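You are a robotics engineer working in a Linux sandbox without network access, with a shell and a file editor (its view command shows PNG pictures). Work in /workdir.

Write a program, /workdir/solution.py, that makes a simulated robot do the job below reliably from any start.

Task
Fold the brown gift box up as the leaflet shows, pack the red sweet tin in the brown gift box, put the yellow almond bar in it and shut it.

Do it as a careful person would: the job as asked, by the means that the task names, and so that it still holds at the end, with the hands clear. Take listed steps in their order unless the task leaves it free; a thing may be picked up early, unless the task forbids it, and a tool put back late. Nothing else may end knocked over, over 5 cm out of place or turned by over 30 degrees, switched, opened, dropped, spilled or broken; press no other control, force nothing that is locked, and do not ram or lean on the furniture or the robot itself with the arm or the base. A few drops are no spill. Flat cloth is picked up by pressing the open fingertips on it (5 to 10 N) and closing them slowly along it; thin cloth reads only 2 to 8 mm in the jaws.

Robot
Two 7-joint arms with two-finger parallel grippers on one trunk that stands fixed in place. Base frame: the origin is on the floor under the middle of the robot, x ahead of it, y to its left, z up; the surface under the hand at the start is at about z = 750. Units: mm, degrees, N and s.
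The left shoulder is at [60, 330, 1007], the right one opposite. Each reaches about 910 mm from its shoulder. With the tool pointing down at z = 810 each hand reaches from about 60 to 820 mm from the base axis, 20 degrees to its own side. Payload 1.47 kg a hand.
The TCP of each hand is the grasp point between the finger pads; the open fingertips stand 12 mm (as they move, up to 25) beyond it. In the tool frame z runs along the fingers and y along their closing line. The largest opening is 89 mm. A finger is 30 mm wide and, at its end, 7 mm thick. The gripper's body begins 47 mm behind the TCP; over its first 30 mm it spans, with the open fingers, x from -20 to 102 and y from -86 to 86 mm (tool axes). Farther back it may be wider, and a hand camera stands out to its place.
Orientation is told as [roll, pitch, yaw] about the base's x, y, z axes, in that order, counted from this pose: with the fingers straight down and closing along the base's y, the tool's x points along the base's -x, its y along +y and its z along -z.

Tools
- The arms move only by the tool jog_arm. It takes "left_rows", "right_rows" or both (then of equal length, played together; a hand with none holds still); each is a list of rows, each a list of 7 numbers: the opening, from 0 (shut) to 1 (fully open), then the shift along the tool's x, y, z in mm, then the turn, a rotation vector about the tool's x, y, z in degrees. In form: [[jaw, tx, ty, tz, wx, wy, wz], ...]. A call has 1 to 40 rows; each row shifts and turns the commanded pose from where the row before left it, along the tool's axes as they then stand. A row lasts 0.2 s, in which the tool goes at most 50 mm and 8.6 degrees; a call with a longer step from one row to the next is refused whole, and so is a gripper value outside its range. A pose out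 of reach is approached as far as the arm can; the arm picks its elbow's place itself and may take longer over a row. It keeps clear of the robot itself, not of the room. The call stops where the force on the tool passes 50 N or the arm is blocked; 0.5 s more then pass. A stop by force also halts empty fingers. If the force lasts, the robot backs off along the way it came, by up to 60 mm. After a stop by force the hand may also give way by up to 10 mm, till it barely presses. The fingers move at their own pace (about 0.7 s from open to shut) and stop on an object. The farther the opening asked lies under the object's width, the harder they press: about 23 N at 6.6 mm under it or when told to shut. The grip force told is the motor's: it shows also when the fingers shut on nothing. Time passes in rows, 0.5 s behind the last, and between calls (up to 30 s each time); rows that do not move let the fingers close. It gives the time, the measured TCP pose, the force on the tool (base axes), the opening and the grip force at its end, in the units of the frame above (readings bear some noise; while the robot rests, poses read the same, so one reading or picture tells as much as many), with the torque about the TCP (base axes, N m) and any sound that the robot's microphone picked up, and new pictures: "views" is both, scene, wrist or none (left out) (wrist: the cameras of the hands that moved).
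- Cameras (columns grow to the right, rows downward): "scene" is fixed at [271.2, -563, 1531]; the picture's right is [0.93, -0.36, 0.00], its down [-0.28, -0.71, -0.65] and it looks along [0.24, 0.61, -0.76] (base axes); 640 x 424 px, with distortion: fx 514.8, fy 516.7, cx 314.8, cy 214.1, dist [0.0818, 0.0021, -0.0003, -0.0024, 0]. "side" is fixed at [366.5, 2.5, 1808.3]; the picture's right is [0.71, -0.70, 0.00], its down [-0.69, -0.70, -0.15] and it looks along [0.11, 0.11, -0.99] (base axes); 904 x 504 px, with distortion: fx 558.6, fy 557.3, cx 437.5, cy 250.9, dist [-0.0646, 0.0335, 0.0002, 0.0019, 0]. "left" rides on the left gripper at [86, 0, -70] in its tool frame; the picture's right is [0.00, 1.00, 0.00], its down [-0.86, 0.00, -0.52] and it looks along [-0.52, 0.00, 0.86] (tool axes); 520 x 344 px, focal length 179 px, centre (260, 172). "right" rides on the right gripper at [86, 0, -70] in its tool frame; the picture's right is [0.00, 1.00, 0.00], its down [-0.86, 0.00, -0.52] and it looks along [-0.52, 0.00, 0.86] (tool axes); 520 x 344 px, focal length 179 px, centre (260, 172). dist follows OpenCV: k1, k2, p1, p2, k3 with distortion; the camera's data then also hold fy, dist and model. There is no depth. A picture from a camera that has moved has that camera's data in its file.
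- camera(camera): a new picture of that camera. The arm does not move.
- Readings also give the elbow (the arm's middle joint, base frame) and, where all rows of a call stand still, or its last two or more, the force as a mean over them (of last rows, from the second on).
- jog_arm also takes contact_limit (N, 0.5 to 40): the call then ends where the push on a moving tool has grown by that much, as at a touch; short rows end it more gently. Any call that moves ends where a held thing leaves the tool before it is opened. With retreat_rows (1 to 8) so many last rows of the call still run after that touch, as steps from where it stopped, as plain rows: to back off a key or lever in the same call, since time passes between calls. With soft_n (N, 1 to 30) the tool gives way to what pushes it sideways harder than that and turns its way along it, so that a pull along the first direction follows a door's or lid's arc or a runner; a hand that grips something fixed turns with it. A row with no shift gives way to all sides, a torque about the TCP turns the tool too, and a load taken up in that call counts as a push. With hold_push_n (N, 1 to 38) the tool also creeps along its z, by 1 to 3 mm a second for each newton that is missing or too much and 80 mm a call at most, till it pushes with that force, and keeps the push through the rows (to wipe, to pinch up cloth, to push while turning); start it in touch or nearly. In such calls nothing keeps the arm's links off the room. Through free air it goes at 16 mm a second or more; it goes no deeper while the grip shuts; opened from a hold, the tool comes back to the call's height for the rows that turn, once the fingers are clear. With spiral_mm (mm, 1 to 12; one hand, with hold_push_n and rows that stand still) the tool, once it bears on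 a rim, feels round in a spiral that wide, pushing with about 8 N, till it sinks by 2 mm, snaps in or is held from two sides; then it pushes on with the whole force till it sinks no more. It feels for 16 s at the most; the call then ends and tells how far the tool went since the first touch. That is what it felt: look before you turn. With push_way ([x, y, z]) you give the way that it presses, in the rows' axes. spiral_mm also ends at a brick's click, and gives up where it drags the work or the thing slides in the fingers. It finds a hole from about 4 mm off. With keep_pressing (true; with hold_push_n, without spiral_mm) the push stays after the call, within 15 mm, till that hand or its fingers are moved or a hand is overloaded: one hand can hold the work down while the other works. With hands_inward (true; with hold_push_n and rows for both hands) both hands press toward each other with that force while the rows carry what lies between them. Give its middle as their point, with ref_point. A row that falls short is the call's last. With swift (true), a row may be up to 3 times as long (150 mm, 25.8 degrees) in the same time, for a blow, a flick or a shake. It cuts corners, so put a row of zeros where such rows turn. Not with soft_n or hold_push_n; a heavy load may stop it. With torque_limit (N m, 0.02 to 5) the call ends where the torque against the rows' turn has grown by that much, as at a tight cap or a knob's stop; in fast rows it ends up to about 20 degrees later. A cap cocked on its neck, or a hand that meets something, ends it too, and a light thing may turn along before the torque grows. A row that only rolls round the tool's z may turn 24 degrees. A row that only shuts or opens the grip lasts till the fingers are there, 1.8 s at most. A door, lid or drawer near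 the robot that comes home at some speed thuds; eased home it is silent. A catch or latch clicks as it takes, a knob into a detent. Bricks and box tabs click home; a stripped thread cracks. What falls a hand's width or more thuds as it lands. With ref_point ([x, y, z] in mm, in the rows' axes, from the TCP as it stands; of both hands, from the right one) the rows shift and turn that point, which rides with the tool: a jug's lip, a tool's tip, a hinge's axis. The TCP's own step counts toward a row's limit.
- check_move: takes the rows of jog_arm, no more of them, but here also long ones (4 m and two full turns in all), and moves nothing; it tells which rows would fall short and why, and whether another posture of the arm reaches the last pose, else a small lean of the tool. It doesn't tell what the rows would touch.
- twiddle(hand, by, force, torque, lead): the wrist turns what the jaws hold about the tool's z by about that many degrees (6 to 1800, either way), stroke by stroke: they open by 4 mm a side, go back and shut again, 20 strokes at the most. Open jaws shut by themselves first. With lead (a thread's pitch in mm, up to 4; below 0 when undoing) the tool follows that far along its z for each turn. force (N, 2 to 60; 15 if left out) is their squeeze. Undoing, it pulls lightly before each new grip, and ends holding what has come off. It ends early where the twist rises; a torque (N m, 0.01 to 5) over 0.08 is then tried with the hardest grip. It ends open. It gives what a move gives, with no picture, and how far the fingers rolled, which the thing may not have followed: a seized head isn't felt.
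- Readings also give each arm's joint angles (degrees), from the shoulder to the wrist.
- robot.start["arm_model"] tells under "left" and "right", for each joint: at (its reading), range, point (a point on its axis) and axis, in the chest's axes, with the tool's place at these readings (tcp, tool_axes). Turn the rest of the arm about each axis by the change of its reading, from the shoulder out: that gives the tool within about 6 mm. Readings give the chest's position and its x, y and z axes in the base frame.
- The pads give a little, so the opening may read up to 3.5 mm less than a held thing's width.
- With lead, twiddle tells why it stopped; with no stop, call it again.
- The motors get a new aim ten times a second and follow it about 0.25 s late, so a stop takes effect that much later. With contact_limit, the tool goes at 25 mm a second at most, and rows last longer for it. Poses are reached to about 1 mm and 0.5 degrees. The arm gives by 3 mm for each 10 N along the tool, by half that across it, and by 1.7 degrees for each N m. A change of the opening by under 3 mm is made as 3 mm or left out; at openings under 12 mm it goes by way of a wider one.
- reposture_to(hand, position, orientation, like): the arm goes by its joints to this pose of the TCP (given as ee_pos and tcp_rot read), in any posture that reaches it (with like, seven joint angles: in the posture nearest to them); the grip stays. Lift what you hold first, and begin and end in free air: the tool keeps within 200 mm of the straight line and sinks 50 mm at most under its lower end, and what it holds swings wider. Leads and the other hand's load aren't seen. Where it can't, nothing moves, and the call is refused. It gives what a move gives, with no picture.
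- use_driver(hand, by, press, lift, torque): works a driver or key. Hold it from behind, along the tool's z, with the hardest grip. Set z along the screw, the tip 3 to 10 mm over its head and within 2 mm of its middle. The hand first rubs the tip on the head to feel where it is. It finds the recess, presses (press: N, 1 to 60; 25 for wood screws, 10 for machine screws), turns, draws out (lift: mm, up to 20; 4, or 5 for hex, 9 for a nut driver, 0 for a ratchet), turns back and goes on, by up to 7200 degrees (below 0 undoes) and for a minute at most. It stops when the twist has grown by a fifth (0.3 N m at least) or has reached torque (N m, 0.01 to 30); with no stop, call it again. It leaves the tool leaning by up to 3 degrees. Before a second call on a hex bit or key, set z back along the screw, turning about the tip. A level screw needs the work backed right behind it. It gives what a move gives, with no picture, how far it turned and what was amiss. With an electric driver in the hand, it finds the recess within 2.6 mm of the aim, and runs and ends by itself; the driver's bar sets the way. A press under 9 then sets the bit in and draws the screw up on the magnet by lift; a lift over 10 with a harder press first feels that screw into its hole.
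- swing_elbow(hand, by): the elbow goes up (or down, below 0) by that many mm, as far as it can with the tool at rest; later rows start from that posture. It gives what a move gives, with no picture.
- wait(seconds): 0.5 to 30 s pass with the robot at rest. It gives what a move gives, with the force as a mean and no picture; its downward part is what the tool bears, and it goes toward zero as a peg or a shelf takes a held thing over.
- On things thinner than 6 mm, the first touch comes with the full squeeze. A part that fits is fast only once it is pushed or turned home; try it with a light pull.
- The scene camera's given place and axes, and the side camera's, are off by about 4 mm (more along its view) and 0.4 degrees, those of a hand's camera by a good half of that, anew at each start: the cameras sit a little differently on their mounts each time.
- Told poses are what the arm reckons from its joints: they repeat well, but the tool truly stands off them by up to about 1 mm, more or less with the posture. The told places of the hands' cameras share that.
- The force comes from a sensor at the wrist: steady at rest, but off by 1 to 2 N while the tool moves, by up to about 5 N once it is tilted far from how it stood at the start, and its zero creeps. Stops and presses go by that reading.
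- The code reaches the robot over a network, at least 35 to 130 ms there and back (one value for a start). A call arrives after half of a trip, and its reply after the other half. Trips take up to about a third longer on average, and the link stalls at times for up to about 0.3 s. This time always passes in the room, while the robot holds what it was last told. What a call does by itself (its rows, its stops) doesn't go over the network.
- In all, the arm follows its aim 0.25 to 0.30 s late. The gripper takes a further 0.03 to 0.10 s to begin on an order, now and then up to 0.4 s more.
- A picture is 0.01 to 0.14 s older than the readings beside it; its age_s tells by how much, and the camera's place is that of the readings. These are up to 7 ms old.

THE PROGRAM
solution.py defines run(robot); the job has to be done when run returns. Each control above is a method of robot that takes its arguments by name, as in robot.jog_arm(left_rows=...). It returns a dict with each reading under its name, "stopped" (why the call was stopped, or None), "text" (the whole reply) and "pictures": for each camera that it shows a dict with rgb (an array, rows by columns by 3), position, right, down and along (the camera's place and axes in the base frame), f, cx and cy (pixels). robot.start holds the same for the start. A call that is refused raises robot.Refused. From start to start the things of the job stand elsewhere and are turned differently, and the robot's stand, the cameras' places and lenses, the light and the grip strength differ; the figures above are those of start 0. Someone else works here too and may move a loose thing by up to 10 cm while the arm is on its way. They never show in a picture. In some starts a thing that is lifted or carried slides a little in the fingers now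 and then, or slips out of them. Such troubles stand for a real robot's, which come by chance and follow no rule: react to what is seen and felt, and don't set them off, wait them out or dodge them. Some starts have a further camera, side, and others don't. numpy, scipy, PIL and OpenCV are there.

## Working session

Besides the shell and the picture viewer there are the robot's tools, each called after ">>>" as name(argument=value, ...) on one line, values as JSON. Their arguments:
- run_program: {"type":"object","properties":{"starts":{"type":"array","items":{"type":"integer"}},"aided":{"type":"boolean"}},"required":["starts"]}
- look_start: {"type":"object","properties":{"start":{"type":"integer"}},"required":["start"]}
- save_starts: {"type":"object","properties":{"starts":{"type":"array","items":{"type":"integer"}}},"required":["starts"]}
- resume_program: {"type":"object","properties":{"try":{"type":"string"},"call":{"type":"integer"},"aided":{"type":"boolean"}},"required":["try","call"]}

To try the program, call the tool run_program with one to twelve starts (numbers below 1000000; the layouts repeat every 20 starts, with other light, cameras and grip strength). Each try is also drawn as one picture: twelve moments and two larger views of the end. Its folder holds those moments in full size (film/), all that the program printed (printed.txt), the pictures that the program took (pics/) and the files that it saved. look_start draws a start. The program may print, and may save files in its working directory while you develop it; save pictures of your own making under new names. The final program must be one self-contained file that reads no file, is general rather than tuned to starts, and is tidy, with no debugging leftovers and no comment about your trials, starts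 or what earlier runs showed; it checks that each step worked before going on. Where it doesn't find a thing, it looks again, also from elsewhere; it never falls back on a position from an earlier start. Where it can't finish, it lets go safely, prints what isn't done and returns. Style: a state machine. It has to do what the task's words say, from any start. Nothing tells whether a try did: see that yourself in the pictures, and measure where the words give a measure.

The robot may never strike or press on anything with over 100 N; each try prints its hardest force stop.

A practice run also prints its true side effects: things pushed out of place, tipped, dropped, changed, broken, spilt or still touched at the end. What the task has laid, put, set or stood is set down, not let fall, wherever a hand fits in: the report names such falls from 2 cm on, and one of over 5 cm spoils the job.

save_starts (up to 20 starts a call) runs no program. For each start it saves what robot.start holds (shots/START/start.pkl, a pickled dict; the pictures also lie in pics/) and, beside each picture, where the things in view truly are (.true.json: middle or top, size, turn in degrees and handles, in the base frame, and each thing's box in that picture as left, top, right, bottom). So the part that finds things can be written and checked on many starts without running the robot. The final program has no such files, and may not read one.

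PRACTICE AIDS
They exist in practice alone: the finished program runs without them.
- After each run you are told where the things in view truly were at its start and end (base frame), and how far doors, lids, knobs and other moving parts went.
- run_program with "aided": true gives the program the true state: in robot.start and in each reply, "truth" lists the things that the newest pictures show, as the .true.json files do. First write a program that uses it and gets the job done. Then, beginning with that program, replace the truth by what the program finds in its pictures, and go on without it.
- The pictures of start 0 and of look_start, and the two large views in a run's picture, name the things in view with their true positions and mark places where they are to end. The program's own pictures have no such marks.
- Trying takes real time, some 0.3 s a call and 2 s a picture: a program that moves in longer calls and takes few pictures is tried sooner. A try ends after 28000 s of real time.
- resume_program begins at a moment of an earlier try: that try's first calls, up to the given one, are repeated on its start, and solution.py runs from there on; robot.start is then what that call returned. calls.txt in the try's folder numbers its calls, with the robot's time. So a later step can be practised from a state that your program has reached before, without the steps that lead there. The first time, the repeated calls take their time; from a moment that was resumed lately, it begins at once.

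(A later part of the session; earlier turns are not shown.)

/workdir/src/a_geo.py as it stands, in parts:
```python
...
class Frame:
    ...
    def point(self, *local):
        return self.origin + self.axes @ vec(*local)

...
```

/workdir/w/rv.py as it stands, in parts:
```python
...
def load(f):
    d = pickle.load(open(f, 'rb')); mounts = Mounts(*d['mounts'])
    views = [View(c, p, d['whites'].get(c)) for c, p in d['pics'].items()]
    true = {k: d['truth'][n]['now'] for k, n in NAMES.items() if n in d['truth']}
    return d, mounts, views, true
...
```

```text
truly, at the start (base frame, mm): brown gift box middle [483.0, 132.0, 751.0], turned -86.0 degrees; red sweet tin middle [499.0, 417.0, 760.0], turned -103.0 degrees; brown gift box inside top [487.0, 132.0, 753.0], turned -86.0 degrees; yellow almond bar middle [493.0, -209.0, 759.0], turned -91.0 degrees; brown gift box left inner wall middle [468.0, 331.0, 751.0], turned to 0.0 degrees (shut 90.0, open 0.0); brown gift box left wall top middle [471.0, 296.0, 751.0], turned to 0.0 degrees (shut 90.0, open 0.0); brown gift box left outer wall middle [473.0, 262.0, 751.0], turned to 0.0 degrees (shut 90.0, open 0.0); brown gift box left back ear middle [568.0, 262.0, 751.0], turned to 0.0 degrees (shut 90.0, open 0.0); brown gift box left front ear middle [380.0, 248.0, 751.0], turned to -0.0 degrees (shut 90.0, open 0.0); brown gift box right front ear middle [398.0, 2.0, 751.0], turned to -0.0 degrees (shut 90.0, open 0.0); lid middle [785.0, 375.0, 849.0], turned -75.0 degrees; brown gift box left lid wing middle [665.0, 257.0, 751.0], turned to 0.0 degrees (shut 90.0, open 0.0); brown gift box right wall top middle [495.0, -32.0, 751.0], turned to 0.0 degrees (shut 90.0, open 0.0); brown gift box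 right inner wall middle [498.0, -67.0, 751.0], turned to 0.0 degrees (shut 90.0, open 0.0); brown gift box right outer wall middle [493.0, 2.0, 751.0], turned to 0.0 degrees (shut 90.0, open 0.0); brown gift box back wall middle [579.0, 139.0, 751.0], turned to -0.0 degrees (shut 90.0, open 0.0)
truly, at the end (base frame, mm): brown gift box middle [449.0, 145.0, 751.0], turned -87.0 degrees; brown gift box left wall top middle [444.0, 240.0, 814.0], turned to 90.7 degrees (shut 90.0, open 0.0); brown gift box right wall top middle [453.0, 50.0, 815.0], turned to 89.1 degrees (shut 90.0, open 0.0); brown gift box left outer wall middle [444.0, 243.0, 783.0], turned to 89.6 degrees (shut 90.0, open 0.0); brown gift box right outer wall middle [453.0, 46.0, 783.0], turned to 89.6 degrees (shut 90.0, open 0.0); brown gift box left inner wall middle [444.0, 236.0, 783.0], turned to 88.7 degrees (shut 90.0, open 0.0); brown gift box right inner wall middle [453.0, 54.0, 784.0], turned to 90.2 degrees (shut 90.0, open 0.0); brown gift box left lid wing middle [445.0, 228.0, 789.0], turned to 99.7 degrees (shut 90.0, open 0.0); brown gift box right lid wing middle [452.0, 63.0, 789.0], turned to 103.1 degrees (shut 90.0, open 0.0); brown gift box lid middle [449.0, 145.0, 812.0], turned to 90.9 degrees (shut 90.0, open 0.0); brown gift box front wall middle [384.0, 142.0, 783.0], turned to 89.2 degrees (shut 90.0, open 0.0); brown gift box tuck flap middle [387.0, 142.0, 782.0], turned to 88.7 degrees (shut 90.0, open 0.0); brown gift box back wall middle [512.0, 148.0, 783.0], turned to 91.2 degrees (shut 90.0, open 0.0); lid middle [785.0, 375.0, 849.0], turned -75.0 degrees; small dish middle [785.0, -245.0, 763.0], turned -90.0 degrees; carob jar middle [785.0, 375.0,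 801.0], turned -75.0 degrees
truly, parts that move: brown gift box left inner wall turns from 90 (shut) to 0 (open) degrees: 0 at the start, 0 to 109.3 on the way, 88.7 at the end; brown gift box left wall top turns from 90 (shut) to 0 (open) degrees: 0 at the start, -0.3 to 98.3 on the way, 90.7 at the end; brown gift box left outer wall turns from 90 (shut) to 0 (open) degrees: 0 at the start, -0.1 to 90.4 on the way, 89.6 at the end; brown gift box left back ear turns from 90 (shut) to 0 (open) degrees: 0 at the start, -78.4 to 159.4 on the way, 89.6 at the end; brown gift box left front ear turns from 90 (shut) to 0 (open) degrees: -0 at the start, -16.4 to 162.6 on the way, 89.6 at the end; brown gift box right front ear turns from 90 (shut) to 0 (open) degrees: -0 at the start, -16.4 to 165.9 on the way, 89.6 at the end; brown gift box left lid wing turns from 90 (shut) to 0 (open) degrees: 0 at the start, 0 to 172 on the way, 99.7 at the end; brown gift box right wall top turns from 90 (shut) to 0 (open) degrees: 0 at the start, 0 to 91.2 on the way, 89.1 at the end
The box is folded, packed and shut.

start 1126: the program ran to its end; ended at 346 s after 256 calls; force stops 0; side effects: none; picture: runs/043_start1126/film.png
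truly, at the start (base frame, mm): brown gift box middle [464.0, 3.0, 751.0], turned -81.0 degrees; red sweet tin middle [501.0, 302.0, 760.0], turned -87.0 degrees; brown gift box inside top [468.0, 4.0, 753.0], turned -81.0 degrees; yellow almond bar middle [509.0, -314.0, 759.0], turned -100.0 degrees; brown gift box left inner wall middle [432.0, 200.0, 751.0], turned to 0.0 degrees (shut 90.0, open 0.0); brown gift box left wall top middle [438.0, 166.0, 751.0], turned to 0.0 degrees (shut 90.0, open 0.0); brown gift box right front ear middle [391.0, -134.0, 751.0], turned to -0.0 degrees (shut 90.0, open 0.0); brown gift box right outer wall middle [485.0, -125.0, 751.0], turned to 0.0 degrees (shut 90.0, open 0.0); brown gift box right wall top middle [490.0, -159.0, 751.0], turned to 0.0 degrees (shut 90.0, open 0.0); brown gift box right inner wall middle [496.0, -193.0, 751.0], turned to 0.0 degrees (shut 90.0, open 0.0); brown gift box left outer wall middle [443.0, 132.0, 751.0], turned to 0.0 degrees (shut 90.0, open 0.0); brown gift box left front ear middle [351.0, 110.0, 751.0], turned to -0.0 degrees (shut 90.0, open 0.0); brown gift box left back ear middle [537.0, 140.0, 751.0], turned to 0.0 degrees (shut 90.0, open 0.0); brown gift box right back ear middle [577.0, -104.0, 751.0], turned to 0.0 degrees (shut 90.0, open 0.0); brown gift box front wall middle [370.0, -12.0, 751.0], turned to 0.0 degrees (shut 90.0, open 0.0); brown gift box back wall middle [558.0, 19.0, 751.0], turned to -0.0 degrees (shut 90.0, open 0.0)
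truly, at the end (base frame, mm): brown gift box left wall top middle [462.0, 112.0, 814.0], turned to 92.0 degrees (shut 90.0, open 0.0); brown gift box right wall top middle [458.0, -79.0, 815.0], turned to 89.4 degrees (shut 90.0, open 0.0); brown gift box left outer wall middle [462.0, 115.0, 783.0], turned to 89.6 degrees (shut 90.0, open 0.0); brown gift box right outer wall middle [458.0, -82.0, 783.0], turned to 89.6 degrees (shut 90.0, open 0.0); brown gift box left inner wall middle [462.0, 108.0, 783.0], turned to 87.4 degrees (shut 90.0, open 0.0); brown gift box right inner wall middle [458.0, -75.0, 784.0], turned to 90.0 degrees (shut 90.0, open 0.0); brown gift box left lid wing middle [462.0, 99.0, 789.0], turned to 99.7 degrees (shut 90.0, open 0.0); brown gift box right lid wing middle [458.0, -65.0, 789.0], turned to 103.0 degrees (shut 90.0, open 0.0); brown gift box lid middle [460.0, 16.0, 812.0], turned to 90.9 degrees (shut 90.0, open 0.0); brown gift box front wall middle [396.0, 18.0, 783.0], turned to 89.2 degrees (shut 90.0, open 0.0); brown gift box tuck flap middle [399.0, 18.0, 782.0], turned to 88.7 degrees (shut 90.0, open 0.0); brown gift box back wall middle [523.0, 15.0, 783.0], turned to 91.2 degrees (shut 90.0, open 0.0); lid middle [785.0, 275.0, 849.0], turned -75.0 degrees; carob jar middle [785.0, 275.0, 801.0], turned -75.0 degrees; small dish middle [785.0, -345.0, 763.0], turned -90.0 degrees; green napkin middle [735.0, 557.0, 768.0], its own corners [[623.0, 605.0, 754.0], [674.0, 532.0, 751.0], [776.0, 557.0, 751.0], [733.0, 671.0, 752.0]], 22% lying open
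truly, parts that move: brown gift box left inner wall turns from 90 (shut) to 0 (open) degrees: 0 at the start, 0 to 109 on the way, 87.4 at the end; brown gift box left wall top turns from 90 (shut) to 0 (open) degrees: 0 at the start, -0.3 to 99.3 on the way, 92 at the end; brown gift box right front ear turns from 90 (shut) to 0 (open) degrees: -0 at the start, -18.5 to 162.7 on the way, 89.6 at the end; brown gift box right outer wall turns from 90 (shut) to 0 (open) degrees: 0 at the start, 0 to 90.4 on the way, 89.6 at the end; brown gift box right wall top turns from 90 (shut) to 0 (open) degrees: 0 at the start, -0.1 to 95.8 on the way, 89.4 at the end; brown gift box right inner wall turns from 90 (shut) to 0 (open) degrees: 0 at the start, 0 to 108.7 on the way, 90 at the end; brown gift box left outer wall turns from 90 (shut) to 0 (open) degrees: 0 at the start, 0 to 90.4 on the way, 89.6 at the end; brown gift box left front ear turns from 90 (shut) to 0 (open) degrees: -0 at the start, -18.5 to 164.9 on the way, 89.6 at the end
The box is folded, packed and shut.

start 1147: the program ran to its end; ended at 394 s after 270 calls; force stops 0; side effects: none; picture: runs/043_start1147/film.png
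truly, at the start (base frame, mm): brown gift box middle [520.0, -35.0, 751.0], turned -89.0 degrees; red sweet tin middle [553.0, 251.0, 760.0], turned -95.0 degrees; brown gift box inside top [524.0, -35.0, 753.0], turned -89.0 degrees; yellow almond bar middle [556.0, -364.0, 759.0], turned -81.0 degrees; brown gift box right front ear middle [428.0, -160.0, 751.0], turned to -0.0 degrees (shut 90.0, open 0.0); brown gift box left front ear middle [424.0, 87.0, 751.0], turned to -0.0 degrees (shut 90.0, open 0.0); brown gift box front wall middle [425.0, -36.0, 751.0], turned to 0.0 degrees (shut 90.0, open 0.0); brown gift box right outer wall middle [523.0, -165.0, 751.0], turned to 0.0 degrees (shut 90.0, open 0.0); brown gift box left wall top middle [517.0, 130.0, 751.0], turned to 0.0 degrees (shut 90.0, open 0.0); brown gift box left inner wall middle [517.0, 164.0, 751.0], turned to 0.0 degrees (shut 90.0, open 0.0); brown gift box right wall top middle [523.0, -199.0, 751.0], turned to 0.0 degrees (shut 90.0, open 0.0); brown gift box left outer wall middle [518.0, 95.0, 751.0], turned to 0.0 degrees (shut 90.0, open 0.0); brown gift box right inner wall middle [524.0, -234.0, 751.0], turned to 0.0 degrees (shut 90.0, open 0.0); brown gift box right back ear middle [617.0, -157.0, 751.0], turned to 0.0 degrees (shut 90.0, open 0.0); brown gift box left back ear middle [612.0, 91.0, 751.0], turned to 0.0 degrees (shut 90.0, open 0.0); brown gift box back wall middle [616.0, -33.0, 751.0], turned to -0.0 degrees (shut 90.0, open 0.0)
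truly, at the end (base frame, mm): brown gift box middle [475.0, -36.0, 751.0], turned -92.0 degrees; brown gift box right wall top middle [472.0, -131.0, 814.0], turned to 91.2 degrees (shut 90.0, open 0.0); brown gift box left wall top middle [478.0, 60.0, 814.0], turned to 90.6 degrees (shut 90.0, open 0.0); brown gift box right outer wall middle [472.0, -134.0, 783.0], turned to 89.6 degrees (shut 90.0, open 0.0); brown gift box left outer wall middle [478.0, 63.0, 783.0], turned to 89.6 degrees (shut 90.0, open 0.0); brown gift box right inner wall middle [472.0, -127.0, 783.0], turned to 88.1 degrees (shut 90.0, open 0.0); brown gift box left inner wall middle [478.0, 56.0, 783.0], turned to 88.8 degrees (shut 90.0, open 0.0); brown gift box right lid wing middle [472.0, -119.0, 789.0], turned to 99.9 degrees (shut 90.0, open 0.0); brown gift box left lid wing middle [478.0, 47.0, 789.0], turned to 102.0 degrees (shut 90.0, open 0.0); brown gift box lid middle [475.0, -36.0, 812.0], turned to 91.1 degrees (shut 90.0, open 0.0); brown gift box front wall middle [411.0, -34.0, 783.0], turned to 89.3 degrees (shut 90.0, open 0.0); brown gift box back wall middle [538.0, -38.0, 783.0], turned to 91.1 degrees (shut 90.0, open 0.0); lid middle [835.0, 225.0, 849.0], turned -75.0 degrees; carob jar middle [835.0, 225.0, 801.0], turned -75.0 degrees; small dish middle [835.0, -395.0, 763.0], turned -90.0 degrees
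truly, parts that move: brown gift box right front ear turns from 90 (shut) to 0 (open) degrees: -0 at the start, -17 to 167.1 on the way, 89.6 at the end; brown gift box left front ear turns from 90 (shut) to 0 (open) degrees: -0 at the start, -17 to 166.1 on the way, 89.6 at the end; brown gift box front wall turns from 90 (shut) to 0 (open) degrees: 0 at the start, 0 to 143 on the way, 89.3 at the end; brown gift box right outer wall turns from 90 (shut) to 0 (open) degrees: 0 at the start, 0 to 90.4 on the way, 89.6 at the end; brown gift box left wall top turns from 90 (shut) to 0 (open) degrees: 0 at the start, 0 to 98.2 on the way, 90.6 at the end; brown gift box left inner wall turns from 90 (shut) to 0 (open) degrees: 0 at the start, 0 to 110.5 on the way, 88.8 at the end; brown gift box right wall top turns from 90 (shut) to 0 (open) degrees: 0 at the start, -0.3 to 99.3 on the way, 91.2 at the end; brown gift box left outer wall turns from 90 (shut) to 0 (open) degrees: 0 at the start, 0 to 90.4 on the way, 89.6 at the end
The box is folded, packed and shut.

start 1168: the program ran to its end; ended at 367 s after 259 calls; force stops 0; side effects: none; picture: runs/043_start1168/film.png
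truly, at the start (base frame, mm): brown gift box middle [567.0, 109.0, 751.0], turned -93.0 degrees; red sweet tin middle [599.0, 398.0, 760.0], turned -89.0 degrees; brown gift box inside top [571.0, 109.0, 753.0], turned -93.0 degrees; yellow almond bar middle [596.0, -207.0, 759.0], turned -94.0 degrees; brown gift box right inner wall middle [556.0, -90.0, 751.0], turned to 0.0 degrees (shut 90.0, open 0.0); brown gift box right wall top middle [558.0, -56.0, 751.0], turned to 0.0 degrees (shut 90.0, open 0.0); brown gift box right front ear middle [466.0, -9.0, 751.0], turned to -0.0 degrees (shut 90.0, open 0.0); brown gift box right outer wall middle [560.0, -21.0, 751.0], turned to 0.0 degrees (shut 90.0, open 0.0); brown gift box left front ear middle [480.0, 237.0, 751.0], turned to -0.0 degrees (shut 90.0, open 0.0); brown gift box right back ear middle [654.0, -20.0, 751.0], turned to 0.0 degrees (shut 90.0, open 0.0); brown gift box front wall middle [472.0, 114.0, 751.0], turned to 0.0 degrees (shut 90.0, open 0.0); brown gift box left wall top middle [576.0, 273.0, 751.0], turned to 0.0 degrees (shut 90.0, open 0.0); brown gift box left outer wall middle [574.0, 239.0, 751.0], turned to 0.0 degrees (shut 90.0, open 0.0); brown gift box left inner wall middle [578.0, 308.0, 751.0], turned to 0.0 degrees (shut 90.0, open 0.0); brown gift box back wall middle [663.0, 104.0, 751.0], turned to -0.0 degrees (shut 90.0, open 0.0); brown gift box right lid wing middle [751.0, -12.0, 751.0], turned to 0.0 degrees (shut 90.0, open 0.0)
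truly, at the end (base frame, mm): brown gift box left wall top middle [497.0, 206.0, 815.0], turned to 90.1 degrees (shut 90.0, open 0.0); brown gift box right wall top middle [500.0, 16.0, 815.0], turned to 89.5 degrees (shut 90.0, open 0.0); brown gift box left outer wall middle [497.0, 210.0, 783.0], turned to 89.6 degrees (shut 90.0, open 0.0); brown gift box right outer wall middle [500.0, 13.0, 783.0], turned to 89.6 degrees (shut 90.0, open 0.0); brown gift box left inner wall middle [497.0, 203.0, 783.0], turned to 89.2 degrees (shut 90.0, open 0.0); brown gift box right inner wall middle [500.0, 20.0, 784.0], turned to 89.8 degrees (shut 90.0, open 0.0); brown gift box left lid wing middle [497.0, 194.0, 789.0], turned to 99.7 degrees (shut 90.0, open 0.0); brown gift box right lid wing middle [500.0, 30.0, 789.0], turned to 103.1 degrees (shut 90.0, open 0.0); brown gift box lid middle [499.0, 111.0, 812.0], turned to 91.0 degrees (shut 90.0, open 0.0); brown gift box front wall middle [434.0, 110.0, 783.0], turned to 89.2 degrees (shut 90.0, open 0.0); brown gift box tuck flap middle [437.0, 110.0, 782.0], turned to 88.6 degrees (shut 90.0, open 0.0); brown gift box back wall middle [562.0, 112.0, 783.0], turned to 91.2 degrees (shut 90.0, open 0.0); lid middle [885.0, 375.0, 849.0], turned -75.0 degrees; carob jar middle [885.0, 375.0, 801.0], turned -75.0 degrees
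truly, parts that move: brown gift box right inner wall turns from 90 (shut) to 0 (open) degrees: 0 at the start, 0 to 109.9 on the way, 89.8 at the end; brown gift box right wall top turns from 90 (shut) to 0 (open) degrees: 0 at the start, -0.1 to 95.6 on the way, 89.5 at the end; brown gift box right front ear turns from 90 (shut) to 0 (open) degrees: -0 at the start, -23.8 to 164.3 on the way, 89.6 at the end; brown gift box right outer wall turns from 90 (shut) to 0 (open) degrees: 0 at the start, 0 to 90.4 on the way, 89.6 at the end; brown gift box left front ear turns from 90 (shut) to 0 (open) degrees: -0 at the start, -23.8 to 165.5 on the way, 89.6 at the end; brown gift box right back ear turns from 90 (shut) to 0 (open) degrees: 0 at the start, -78.2 to 157 on the way, 89.6 at the end; brown gift box front wall turns from 90 (shut) to 0 (open) degrees: 0 at the start, 0 to 145.4 on the way, 89.2 at the end; brown gift box left wall top turns from 90 (shut) to 0 (open) degrees: 0 at the start, -0.3 to 99.4 on the way, 90.1 at the end
The box is folded, packed and shut.

start 1189: the program ran to its end; ended at 392 s after 275 calls; force stops 0; side effects: none; picture: runs/043_start1189/film.png
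truly, at the start (base frame, mm): brown gift box middle [524.0, 8.0, 751.0], turned -107.0 degrees; red sweet tin middle [544.0, 300.0, 760.0], turned -79.0 degrees; brown gift box inside top [528.0, 7.0, 753.0], turned -107.0 degrees; yellow almond bar middle [556.0, -309.0, 759.0], turned -92.0 degrees; brown gift box right inner wall middle [465.0, -182.0, 751.0], turned to 0.0 degrees (shut 90.0, open 0.0); brown gift box right wall top middle [475.0, -149.0, 751.0], turned to 0.0 degrees (shut 90.0, open 0.0); brown gift box right outer wall middle [485.0, -116.0, 751.0], turned to 0.0 degrees (shut 90.0, open 0.0); brown gift box right front ear middle [397.0, -82.0, 751.0], turned to -0.0 degrees (shut 90.0, open 0.0); brown gift box left front ear middle [472.0, 154.0, 751.0], turned to -0.0 degrees (shut 90.0, open 0.0); brown gift box right back ear middle [577.0, -138.0, 751.0], turned to 0.0 degrees (shut 90.0, open 0.0); brown gift box left wall top middle [574.0, 165.0, 751.0], turned to 0.0 degrees (shut 90.0, open 0.0); brown gift box left inner wall middle [584.0, 198.0, 751.0], turned to 0.0 degrees (shut 90.0, open 0.0); brown gift box left outer wall middle [563.0, 132.0, 751.0], turned to 0.0 degrees (shut 90.0, open 0.0); brown gift box front wall middle [433.0, 37.0, 751.0], turned to 0.0 degrees (shut 90.0, open 0.0); brown gift box back wall middle [616.0, -21.0, 751.0], turned to -0.0 degrees (shut 90.0, open 0.0); brown gift box right lid wing middle [673.0, -155.0, 751.0], turned to 0.0 degrees (shut 90.0, open 0.0)
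truly, at the end (base frame, mm): brown gift box middle [474.0, 22.0, 751.0], turned -89.0 degrees; brown gift box right wall top middle [477.0, -73.0, 815.0], turned to 89.6 degrees (shut 90.0, open 0.0); brown gift box left wall top middle [472.0, 118.0, 815.0], turned to 90.1 degrees (shut 90.0, open 0.0); brown gift box left outer wall middle [472.0, 121.0, 783.0], turned to 89.6 degrees (shut 90.0, open 0.0); brown gift box right outer wall middle [477.0, -76.0, 783.0], turned to 89.6 degrees (shut 90.0, open 0.0); brown gift box left inner wall middle [472.0, 114.0, 783.0], turned to 89.3 degrees (shut 90.0, open 0.0); brown gift box right inner wall middle [477.0, -69.0, 784.0], turned to 89.8 degrees (shut 90.0, open 0.0); brown gift box left lid wing middle [472.0, 105.0, 789.0], turned to 99.9 degrees (shut 90.0, open 0.0); brown gift box right lid wing middle [476.0, -59.0, 789.0], turned to 103.0 degrees (shut 90.0, open 0.0); brown gift box lid middle [475.0, 22.0, 812.0], turned to 91.0 degrees (shut 90.0, open 0.0); brown gift box front wall middle [410.0, 21.0, 783.0], turned to 89.2 degrees (shut 90.0, open 0.0); brown gift box tuck flap middle [413.0, 21.0, 782.0], turned to 88.6 degrees (shut 90.0, open 0.0); brown gift box back wall middle [538.0, 24.0, 783.0], turned to 91.2 degrees (shut 90.0, open 0.0); lid middle [835.0, 275.0, 849.0], turned -75.0 degrees; carob jar middle [835.0, 275.0, 801.0], turned -75.0 degrees; small dish middle [835.0, -345.0, 763.0], turned -90.0 degrees
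truly, parts that move: brown gift box right inner wall turns from 90 (shut) to 0 (open) degrees: 0 at the start, 0 to 109.2 on the way, 89.8 at the end; brown gift box right wall top turns from 90 (shut) to 0 (open) degrees: 0 at the start, 0 to 94.5 on the way, 89.6 at the end; brown gift box right outer wall turns from 90 (shut) to 0 (open) degrees: 0 at the start, 0 to 90.4 on the way, 89.6 at the end; brown gift box right front ear turns from 90 (shut) to 0 (open) degrees: -0 at the start, -16.8 to 163.2 on the way, 89.6 at the end; brown gift box left front ear turns from 90 (shut) to 0 (open) degrees: -0 at the start, -16.8 to 162.1 on the way, 89.6 at the end; brown gift box right back ear turns from 90 (shut) to 0 (open) degrees: 0 at the start, -78.2 to 155.8 on the way, 89.6 at the end; brown gift box left wall top turns from 90 (shut) to 0 (open) degrees: 0 at the start, -0.3 to 99.2 on the way, 90.1 at the end; brown gift box left inner wall turns from 90 (shut) to 0 (open) degrees: 0 at the start, 0 to 109 on the way, 89.3 at the end
While trying to pack the tin and the bar: a thing slipped out of the fingers.
While trying to pack the tin and the bar: a pose was out of reach.
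The box is folded, packed and shut.

start 1210: the program ran to its end; ended at 370 s after 267 calls; force stops 0; side effects: none; picture: runs/043_start1210/film.png
truly, at the start (base frame, mm): brown gift box middle [515.0, 51.0, 751.0], turned -79.0 degrees; red sweet tin middle [558.0, 355.0, 760.0], turned -79.0 degrees; brown gift box inside top [518.0, 52.0, 753.0], turned -79.0 degrees; yellow almond bar middle [543.0, -265.0, 759.0], turned -83.0 degrees; brown gift box left front ear middle [398.0, 154.0, 751.0], turned to -0.0 degrees (shut 90.0, open 0.0); brown gift box left wall top middle [482.0, 213.0, 751.0], turned to 0.0 degrees (shut 90.0, open 0.0); brown gift box left outer wall middle [489.0, 179.0, 751.0], turned to 0.0 degrees (shut 90.0, open 0.0); brown gift box left inner wall middle [476.0, 247.0, 751.0], turned to 0.0 degrees (shut 90.0, open 0.0); brown gift box front wall middle [421.0, 33.0, 751.0], turned to 0.0 degrees (shut 90.0, open 0.0); brown gift box left back ear middle [583.0, 191.0, 751.0], turned to 0.0 degrees (shut 90.0, open 0.0); brown gift box right front ear middle [446.0, -88.0, 751.0], turned to -0.0 degrees (shut 90.0, open 0.0); brown gift box back wall middle [608.0, 70.0, 751.0], turned to -0.0 degrees (shut 90.0, open 0.0); brown gift box right wall top middle [547.0, -110.0, 751.0], turned to 0.0 degrees (shut 90.0, open 0.0); brown gift box right outer wall middle [540.0, -76.0, 751.0], turned to 0.0 degrees (shut 90.0, open 0.0); brown gift box right inner wall middle [553.0, -144.0, 751.0], turned to 0.0 degrees (shut 90.0, open 0.0); brown gift box left lid wing middle [680.0, 197.0, 751.0], turned to 0.0 degrees (shut 90.0, open 0.0)
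truly, at the end (base frame, mm): brown gift box middle [473.0, 65.0, 751.0], turned -90.0 degrees; brown gift box left wall top middle [473.0, 160.0, 814.0], turned to 91.7 degrees (shut 90.0, open 0.0); brown gift box right wall top middle [473.0, -30.0, 814.0], turned to 91.2 degrees (shut 90.0, open 0.0); brown gift box left outer wall middle [473.0, 163.0, 783.0], turned to 89.6 degrees (shut 90.0, open 0.0); brown gift box right outer wall middle [473.0, -34.0, 783.0], turned to 89.6 degrees (shut 90.0, open 0.0); brown gift box left inner wall middle [473.0, 156.0, 783.0], turned to 87.7 degrees (shut 90.0, open 0.0); brown gift box right inner wall middle [473.0, -27.0, 783.0], turned to 88.2 degrees (shut 90.0, open 0.0); brown gift box left lid wing middle [473.0, 148.0, 789.0], turned to 99.7 degrees (shut 90.0, open 0.0); brown gift box right lid wing middle [473.0, -17.0, 789.0], turned to 103.1 degrees (shut 90.0, open 0.0); brown gift box lid middle [473.0, 65.0, 812.0], turned to 91.0 degrees (shut 90.0, open 0.0); brown gift box front wall middle [409.0, 65.0, 783.0], turned to 89.2 degrees (shut 90.0, open 0.0); brown gift box tuck flap middle [412.0, 65.0, 782.0], turned to 88.6 degrees (shut 90.0, open 0.0); brown gift box back wall middle [536.0, 65.0, 783.0], turned to 91.2 degrees (shut 90.0, open 0.0); lid middle [835.0, 325.0, 849.0], turned -75.0 degrees; carob jar middle [835.0, 325.0, 801.0], turned -75.0 degrees; small dish middle [835.0, -295.0, 763.0], turned -90.0 degrees
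truly, parts that move: brown gift box left front ear turns from 90 (shut) to 0 (open) degrees: -0 at the start, -15.5 to 164.3 on the way, 89.6 at the end; brown gift box left wall top turns from 90 (shut) to 0 (open) degrees: 0 at the start, -0.3 to 99.3 on the way, 91.7 at the end; brown gift box left outer wall turns from 90 (shut) to 0 (open) degrees: 0 at the start, 0 to 90.4 on the way, 89.6 at the end; brown gift box left inner wall turns from 90 (shut) to 0 (open) degrees: 0 at the start, 0 to 110.5 on the way, 87.7 at the end; brown gift box front wall turns from 90 (shut) to 0 (open) degrees: 0 at the start, 0 to 142.4 on the way, 89.2 at the end; brown gift box left back ear turns from 90 (shut) to 0 (open) degrees: 0 at the start, -78.3 to 157.1 on the way, 89.6 at the end; brown gift box right front ear turns from 90 (shut) to 0 (open) degrees: -0 at the start, -15.5 to 165.2 on the way, 89.6 at the end; brown gift box back wall turns from 90 (shut) to 0 (open) degrees: -0 at the start, -0 to 162.5 on the way, 91.2 at the end
While trying to pack the tin and the bar: the bar is no longer where it was.
The box is folded, packed and shut.

start 1231: the program ran to its end; ended at 374 s after 258 calls; force stops 0; side effects: none; picture: runs/043_start1231/film.png
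truly, at the start (base frame, mm): brown gift box middle [474.0, 49.0, 751.0], turned -89.0 degrees; red sweet tin middle [510.0, 358.0, 760.0], turned -81.0 degrees; brown gift box inside top [478.0, 49.0, 753.0], turned -89.0 degrees; yellow almond bar middle [483.0, -257.0, 759.0], turned -83.0 degrees; brown gift box right inner wall middle [480.0, -150.0, 751.0], turned to 0.0 degrees (shut 90.0, open 0.0); brown gift box right wall top middle [479.0, -116.0, 751.0], turned to 0.0 degrees (shut 90.0, open 0.0); brown gift box right outer wall middle [478.0, -81.0, 751.0], turned to 0.0 degrees (shut 90.0, open 0.0); brown gift box right front ear middle [383.0, -77.0, 751.0], turned to -0.0 degrees (shut 90.0, open 0.0); brown gift box right back ear middle [572.0, -73.0, 751.0], turned to 0.0 degrees (shut 90.0, open 0.0); brown gift box left front ear middle [377.0, 170.0, 751.0], turned to -0.0 degrees (shut 90.0, open 0.0); brown gift box front wall middle [379.0, 46.0, 751.0], turned to 0.0 degrees (shut 90.0, open 0.0); brown gift box left outer wall middle [471.0, 179.0, 751.0], turned to 0.0 degrees (shut 90.0, open 0.0); brown gift box left wall top middle [470.0, 213.0, 751.0], turned to 0.0 degrees (shut 90.0, open 0.0); brown gift box left inner wall middle [469.0, 248.0, 751.0], turned to 0.0 degrees (shut 90.0, open 0.0); brown gift box back wall middle [570.0, 51.0, 751.0], turned to -0.0 degrees (shut 90.0, open 0.0); brown gift box right lid wing middle [668.0, -57.0, 751.0], turned to 0.0 degrees (shut 90.0, open 0.0)
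truly, at the end (base frame, mm): brown gift box right wall top middle [448.0, -41.0, 814.0], turned to 91.8 degrees (shut 90.0, open 0.0); brown gift box left wall top middle [441.0, 149.0, 814.0], turned to 91.5 degrees (shut 90.0, open 0.0); brown gift box right outer wall middle [448.0, -44.0, 783.0], turned to 89.6 degrees (shut 90.0, open 0.0); brown gift box left outer wall middle [441.0, 153.0, 783.0], turned to 89.6 degrees (shut 90.0, open 0.0); brown gift box right inner wall middle [448.0, -37.0, 783.0], turned to 87.5 degrees (shut 90.0, open 0.0); brown gift box left inner wall middle [441.0, 145.0, 783.0], turned to 87.9 degrees (shut 90.0, open 0.0); brown gift box left lid wing middle [441.0, 137.0, 789.0], turned to 100.0 degrees (shut 90.0, open 0.0); brown gift box right lid wing middle [448.0, -27.0, 789.0], turned to 103.1 degrees (shut 90.0, open 0.0); brown gift box lid middle [445.0, 54.0, 812.0], turned to 90.9 degrees (shut 90.0, open 0.0); brown gift box front wall middle [380.0, 52.0, 783.0], turned to 89.2 degrees (shut 90.0, open 0.0); brown gift box tuck flap middle [383.0, 52.0, 782.0], turned to 88.7 degrees (shut 90.0, open 0.0); brown gift box back wall middle [508.0, 57.0, 783.0], turned to 91.2 degrees (shut 90.0, open 0.0); lid middle [785.0, 325.0, 849.0], turned -75.0 degrees; small dish middle [785.0, -295.0, 763.0], turned -90.0 degrees; carob jar middle [785.0, 325.0, 801.0], turned -75.0 degrees; napkin middle [711.0, -527.0, 752.0], its own corners [[639.0, -441.0, 751.0], [636.0, -453.0, 752.0], [644.0, -450.0, 753.0], [646.0, -450.0, 755.0]], 27% lying open
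truly, parts that move: brown gift box right inner wall turns from 90 (shut) to 0 (open) degrees: 0 at the start, 0 to 108.9 on the way, 87.5 at the end; brown gift box right wall top turns from 90 (shut) to 0 (open) degrees: 0 at the start, -0.1 to 98.7 on the way, 91.8 at the end; brown gift box right outer wall turns from 90 (shut) to 0 (open) degrees: 0 at the start, 0 to 90.4 on the way, 89.6 at the end; brown gift box right front ear turns from 90 (shut) to 0 (open) degrees: -0 at the start, -15.1 to 167.2 on the way, 89.6 at the end; brown gift box right back ear turns from 90 (shut) to 0 (open) degrees: 0 at the start, -78.4 to 155.4 on the way, 89.6 at the end; brown gift box left front ear turns from 90 (shut) to 0 (open) degrees: -0 at the start, -15.1 to 163.1 on the way, 89.6 at the end; brown gift box front wall turns from 90 (shut) to 0 (open) degrees: 0 at the start, 0 to 142.3 on the way, 89.2 at the end; brown gift box left outer wall turns from 90 (shut) to 0 (open) degrees: 0 at the start, 0 to 90.4 on the way, 89.6 at the end
The box is folded, packed and shut.
```

```bash
cd /workdir; ls runs/043_start1000/pics | tail -22; tail -45 runs/043_start1000/calls.txt | cut -c1-140
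```

```text
266_right.json
266_right.png
267_left.json
267_left.png
268_side.json
268_side.png
274_scene.json
274_scene.png
275_right.json
275_right.png
276_left.json
276_left.png
277_side.json
277_side.png
283_scene.json
283_scene.png
284_right.json
284_right.png
285_left.json
285_left.png
286_side.json
286_side.png
213 311.5 s camera
214 311.6 s camera
215 311.8 s camera
216 319.1 s jog_arm
217 320.5 s jog_arm
218 320.6 s camera
219 321.7 s jog_arm
220 321.8 s camera
221 322.9 s jog_arm
222 324.5 s jog_arm
223 326.3 s jog_arm
224 332.5 s jog_arm
225 332.6 s camera
226 332.8 s camera
227 332.9 s camera
228 333.1 s camera
229 333.9 s camera
230 334.9 s jog_arm
231 338.4 s jog_arm
232 339.4 s jog_arm
233 341.6 s jog_arm
234 343.2 s jog_arm
235 344.3 s jog_arm
236 344.4 s camera
237 344.5 s camera
238 344.6 s camera
239 344.7 s camera
240 350.6 s jog_arm
241 351.5 s jog_arm
242 352.7 s jog_arm
243 357.5 s jog_arm
244 358.8 s jog_arm
245 358.9 s camera
246 359.0 s camera
247 359.1 s camera
248 359.3 s camera
249 361.8 s jog_arm
250 363.5 s jog_arm
251 364.5 s jog_arm
252 367.0 s jog_arm
253 370.6 s wait
254 370.7 s camera
255 370.8 s camera
256 370.9 s camera
257 371.1 s camera
```

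```bash
cd /workdir; cat > dev/packed.py <<'E'
"""montage: the scene picture taken just before shutting and the last one, cropped on the box"""
import sys, glob, json, numpy as np
from PIL import Image, ImageDraw
run=sys.argv[1]; tiles=[]
for d in sorted(glob.glob(f'/workdir/runs/{run}_start*')):
    pics=sorted(glob.glob(d+'/pics/*_scene.png'))
    col=[]
    for p in (pics[-3],pics[-1]):
        im=Image.open(p).convert('RGB'); c=json.load(open(p[:-3]+'json'))
        a=np.asarray(im).astype(float)
        import cv2
        pos=np.array(c['position']); R=np.array([c['right'],c['down'],c['along']])
        l=R@(np.array([480,20,800])-pos); u,v=l[0]/l[2]*c['f']+c['cx'],l[1]/l[2]*c['f']+c['cy']
        t=im.crop((int(u-110),int(v-110),int(u+110),int(v+110))).resize((264,264),Image.LANCZOS)
        ImageDraw.Draw(t).text((3,3),d.split('start')[1],fill=(0,0,255)); col.append(t)
    tiles.append(col)
W=6; rows=(len(tiles)+W-1)//W
out=Image.new('RGB',(264*W,528*rows))
for k,col in enumerate(tiles):
    for j,t in enumerate(col): out.paste(t,(264*(k%W),528*(k//W)+264*j))
out.save('/workdir/w/packed.png')
E
python3 dev/packed.py 043
```

```text
(no output)
```

View /workdir/w/packed.png

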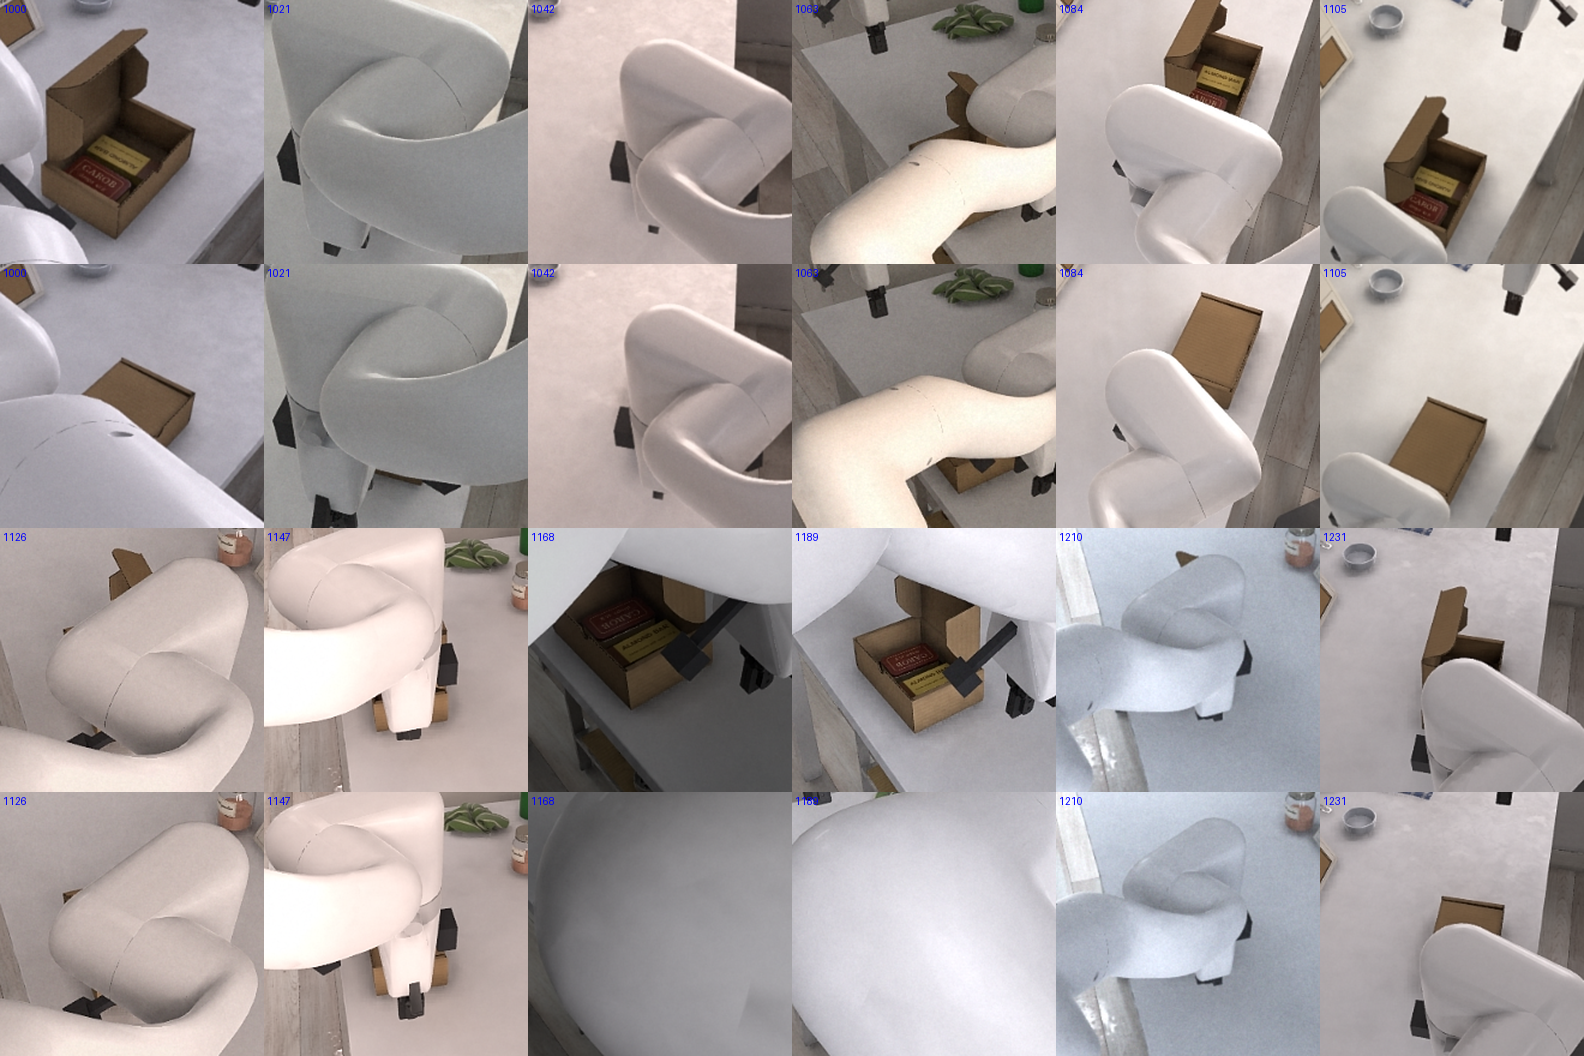

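```bash
cd /workdir; cat > dev/packed2.py <<'E'
"""montage: side/left/right pictures taken just before shutting"""
import sys, glob, json, numpy as np
from PIL import Image, ImageDraw
run=sys.argv[1]; starts=sys.argv[2:]; tiles=[]
for s in starts:
    d=f'/workdir/runs/{run}_start{s}'
    n=int(sorted(glob.glob(d+'/pics/*_scene.png'))[-3].split('/')[-1][:3])
    col=[]
    for cam in ('side','left','right'):
        ps=[p for p in sorted(glob.glob(d+f'/pics/*_{cam}.png')) if n<=int(p.split('/')[-1][:3])<=n+3]
        if not ps: col.append(Image.new('RGB',(220,220))); continue
        p=ps[0]; im=Image.open(p).convert('RGB'); c=json.load(open(p[:-3]+'json'))
        pos=np.array(c['position']); R=np.array([c['right'],c['down'],c['along']])
        if cam=='side':
            l=R@(np.array([480,20,800])-pos); u,v=l[0]/l[2]*c['f']+c['cx'],l[1]/l[2]*c['f']+c['cy']
            t=im.crop((int(u-110),int(v-110),int(u+110),int(v+110)))
        else:
            t=im.crop((0,0,220,220) if cam=='left' else (300,0,520,220))
        t=t.point(lambda x:int(255*(x/255)**0.7))
        ImageDraw.Draw(t).text((3,3),s+' '+cam,fill=(0,0,255)); col.append(t)
    tiles.append(col)
out=Image.new('RGB',(220*len(tiles),660))
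for k,col in enumerate(tiles):
    for j,t in enumerate(col): out.paste(t,(220*k,220*j))
out.save('/workdir/w/packed.png')
E
python3 dev/packed2.py 043 1021 1042 1063 1126 1147 1210 1231
```

```text
(no output)
```

View /workdir/w/packed.png

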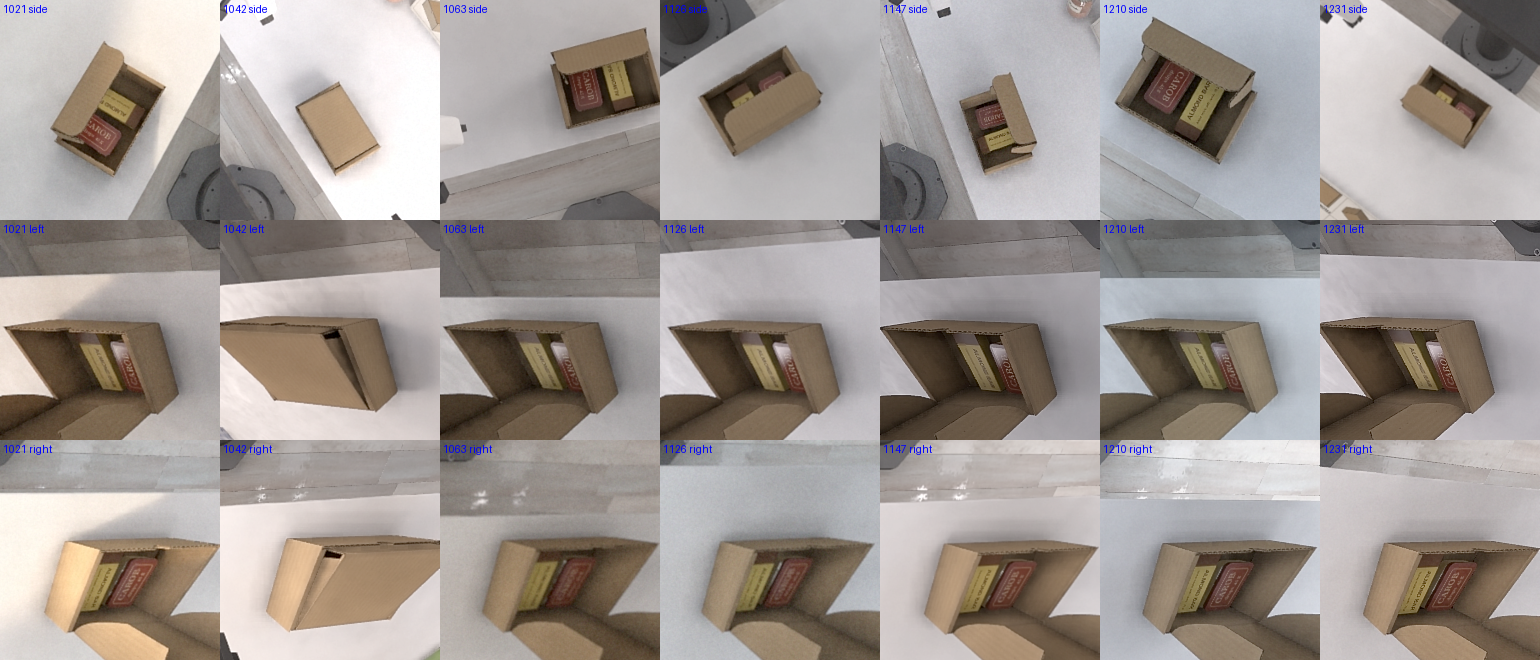

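```bash
cd /workdir; awk '$2>325' runs/043_start1042/calls.txt | grep -v camera | awk '{printf "%s:%s:%s ", $1,$2,$4}'; echo; ls runs/043_start1042/pics/*side.png | tail -12; python3 - <<'E'
import glob
from PIL import Image, ImageDraw
d='/workdir/runs/043_start1042/pics/'
ps=sorted(glob.glob(d+'*_side.png'))[-10:]
out=Image.new('RGB',(300*5,(200+200+200)*2))
for k,p in enumerate(ps):
    n=int(p.split('/')[-1][:3])
    import json, numpy as np
    c=json.load(open(p[:-3]+'json')); pos=np.array(c['position']); R=np.array([c['right'],c['down'],c['along']])
    l=R@(np.array([470,-25,800])-pos); u,v=l[0]/l[2]*c['f']+c['cx'],l[1]/l[2]*c['f']+c['cy']
    t=Image.open(p).convert('RGB').crop((int(u-105),int(v-70),int(u+105),int(v+70))).resize((300,200)); ImageDraw.Draw(t).text((3,3),str(n),fill=(0,0,255))
    out.paste(t,(300*(k%5),600*(k//5)))
    for j,cam in enumerate(('left','right')):
        q=[x for x in glob.glob(d+f'*_{cam}.png') if n-3<=int(x.split('/')[-1][:3])<n]
        out.paste(Image.open(q[0]).convert('RGB').resize((300,200)),(300*(k%5),600*(k//5)+200*(j+1)))
out.save('/workdir/w/m.png')
E
```

```text
221:328.2:jog_arm 222:330.1:jog_arm 223:331.6:jog_arm 224:333.8:jog_arm 225:337.3:jog_arm 226:339.2:jog_arm 227:342.8:wait 228:345.4:jog_arm 229:348.1:jog_arm 234:358.4:jog_arm 235:359.9:jog_arm 237:361.1:jog_arm 239:362.2:jog_arm 240:363.9:jog_arm 241:365.7:jog_arm 242:372.2:jog_arm 248:374.7:jog_arm 249:378.2:jog_arm 250:379.4:jog_arm 251:381.0:jog_arm 252:382.5:jog_arm 253:384.2:jog_arm 254:385.6:jog_arm 255:386.7:jog_arm 260:395.2:jog_arm 261:396.5:jog_arm 263:397.8:jog_arm 265:398.8:jog_arm 266:400.5:jog_arm 267:402.3:jog_arm 268:408.6:jog_arm 274:411.1:jog_arm 275:414.8:jog_arm 276:416.2:jog_arm 277:417.7:jog_arm 278:419.1:jog_arm 279:420.2:jog_arm 284:426.8:jog_arm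 285:427.7:jog_arm 286:428.9:jog_arm 287:433.8:jog_arm 288:435.1:jog_arm 293:438.3:jog_arm 294:440.0:jog_arm 295:441.0:jog_arm 296:441.9:jog_arm 297:444.4:jog_arm 298:448.0:wait 303:453.3:jog_arm 304:454.1:jog_arm 305:455.4:jog_arm 306:457.1:jog_arm 307:458.4:jog_arm 312:461.6:jog_arm 313:463.3:jog_arm 314:464.3:jog_arm 315:466.8:jog_arm 316:470.4:wait 
runs/043_start1042/pics/221_side.png
runs/043_start1042/pics/227_side.png
runs/043_start1042/pics/241_side.png
runs/043_start1042/pics/261_side.png
runs/043_start1042/pics/275_side.png
runs/043_start1042/pics/288_side.png
runs/043_start1042/pics/302_side.png
runs/043_start1042/pics/313_side.png
runs/043_start1042/pics/322_side.png
runs/043_start1042/pics/332_side.png
runs/043_start1042/pics/341_side.png
runs/043_start1042/pics/350_side.png
```

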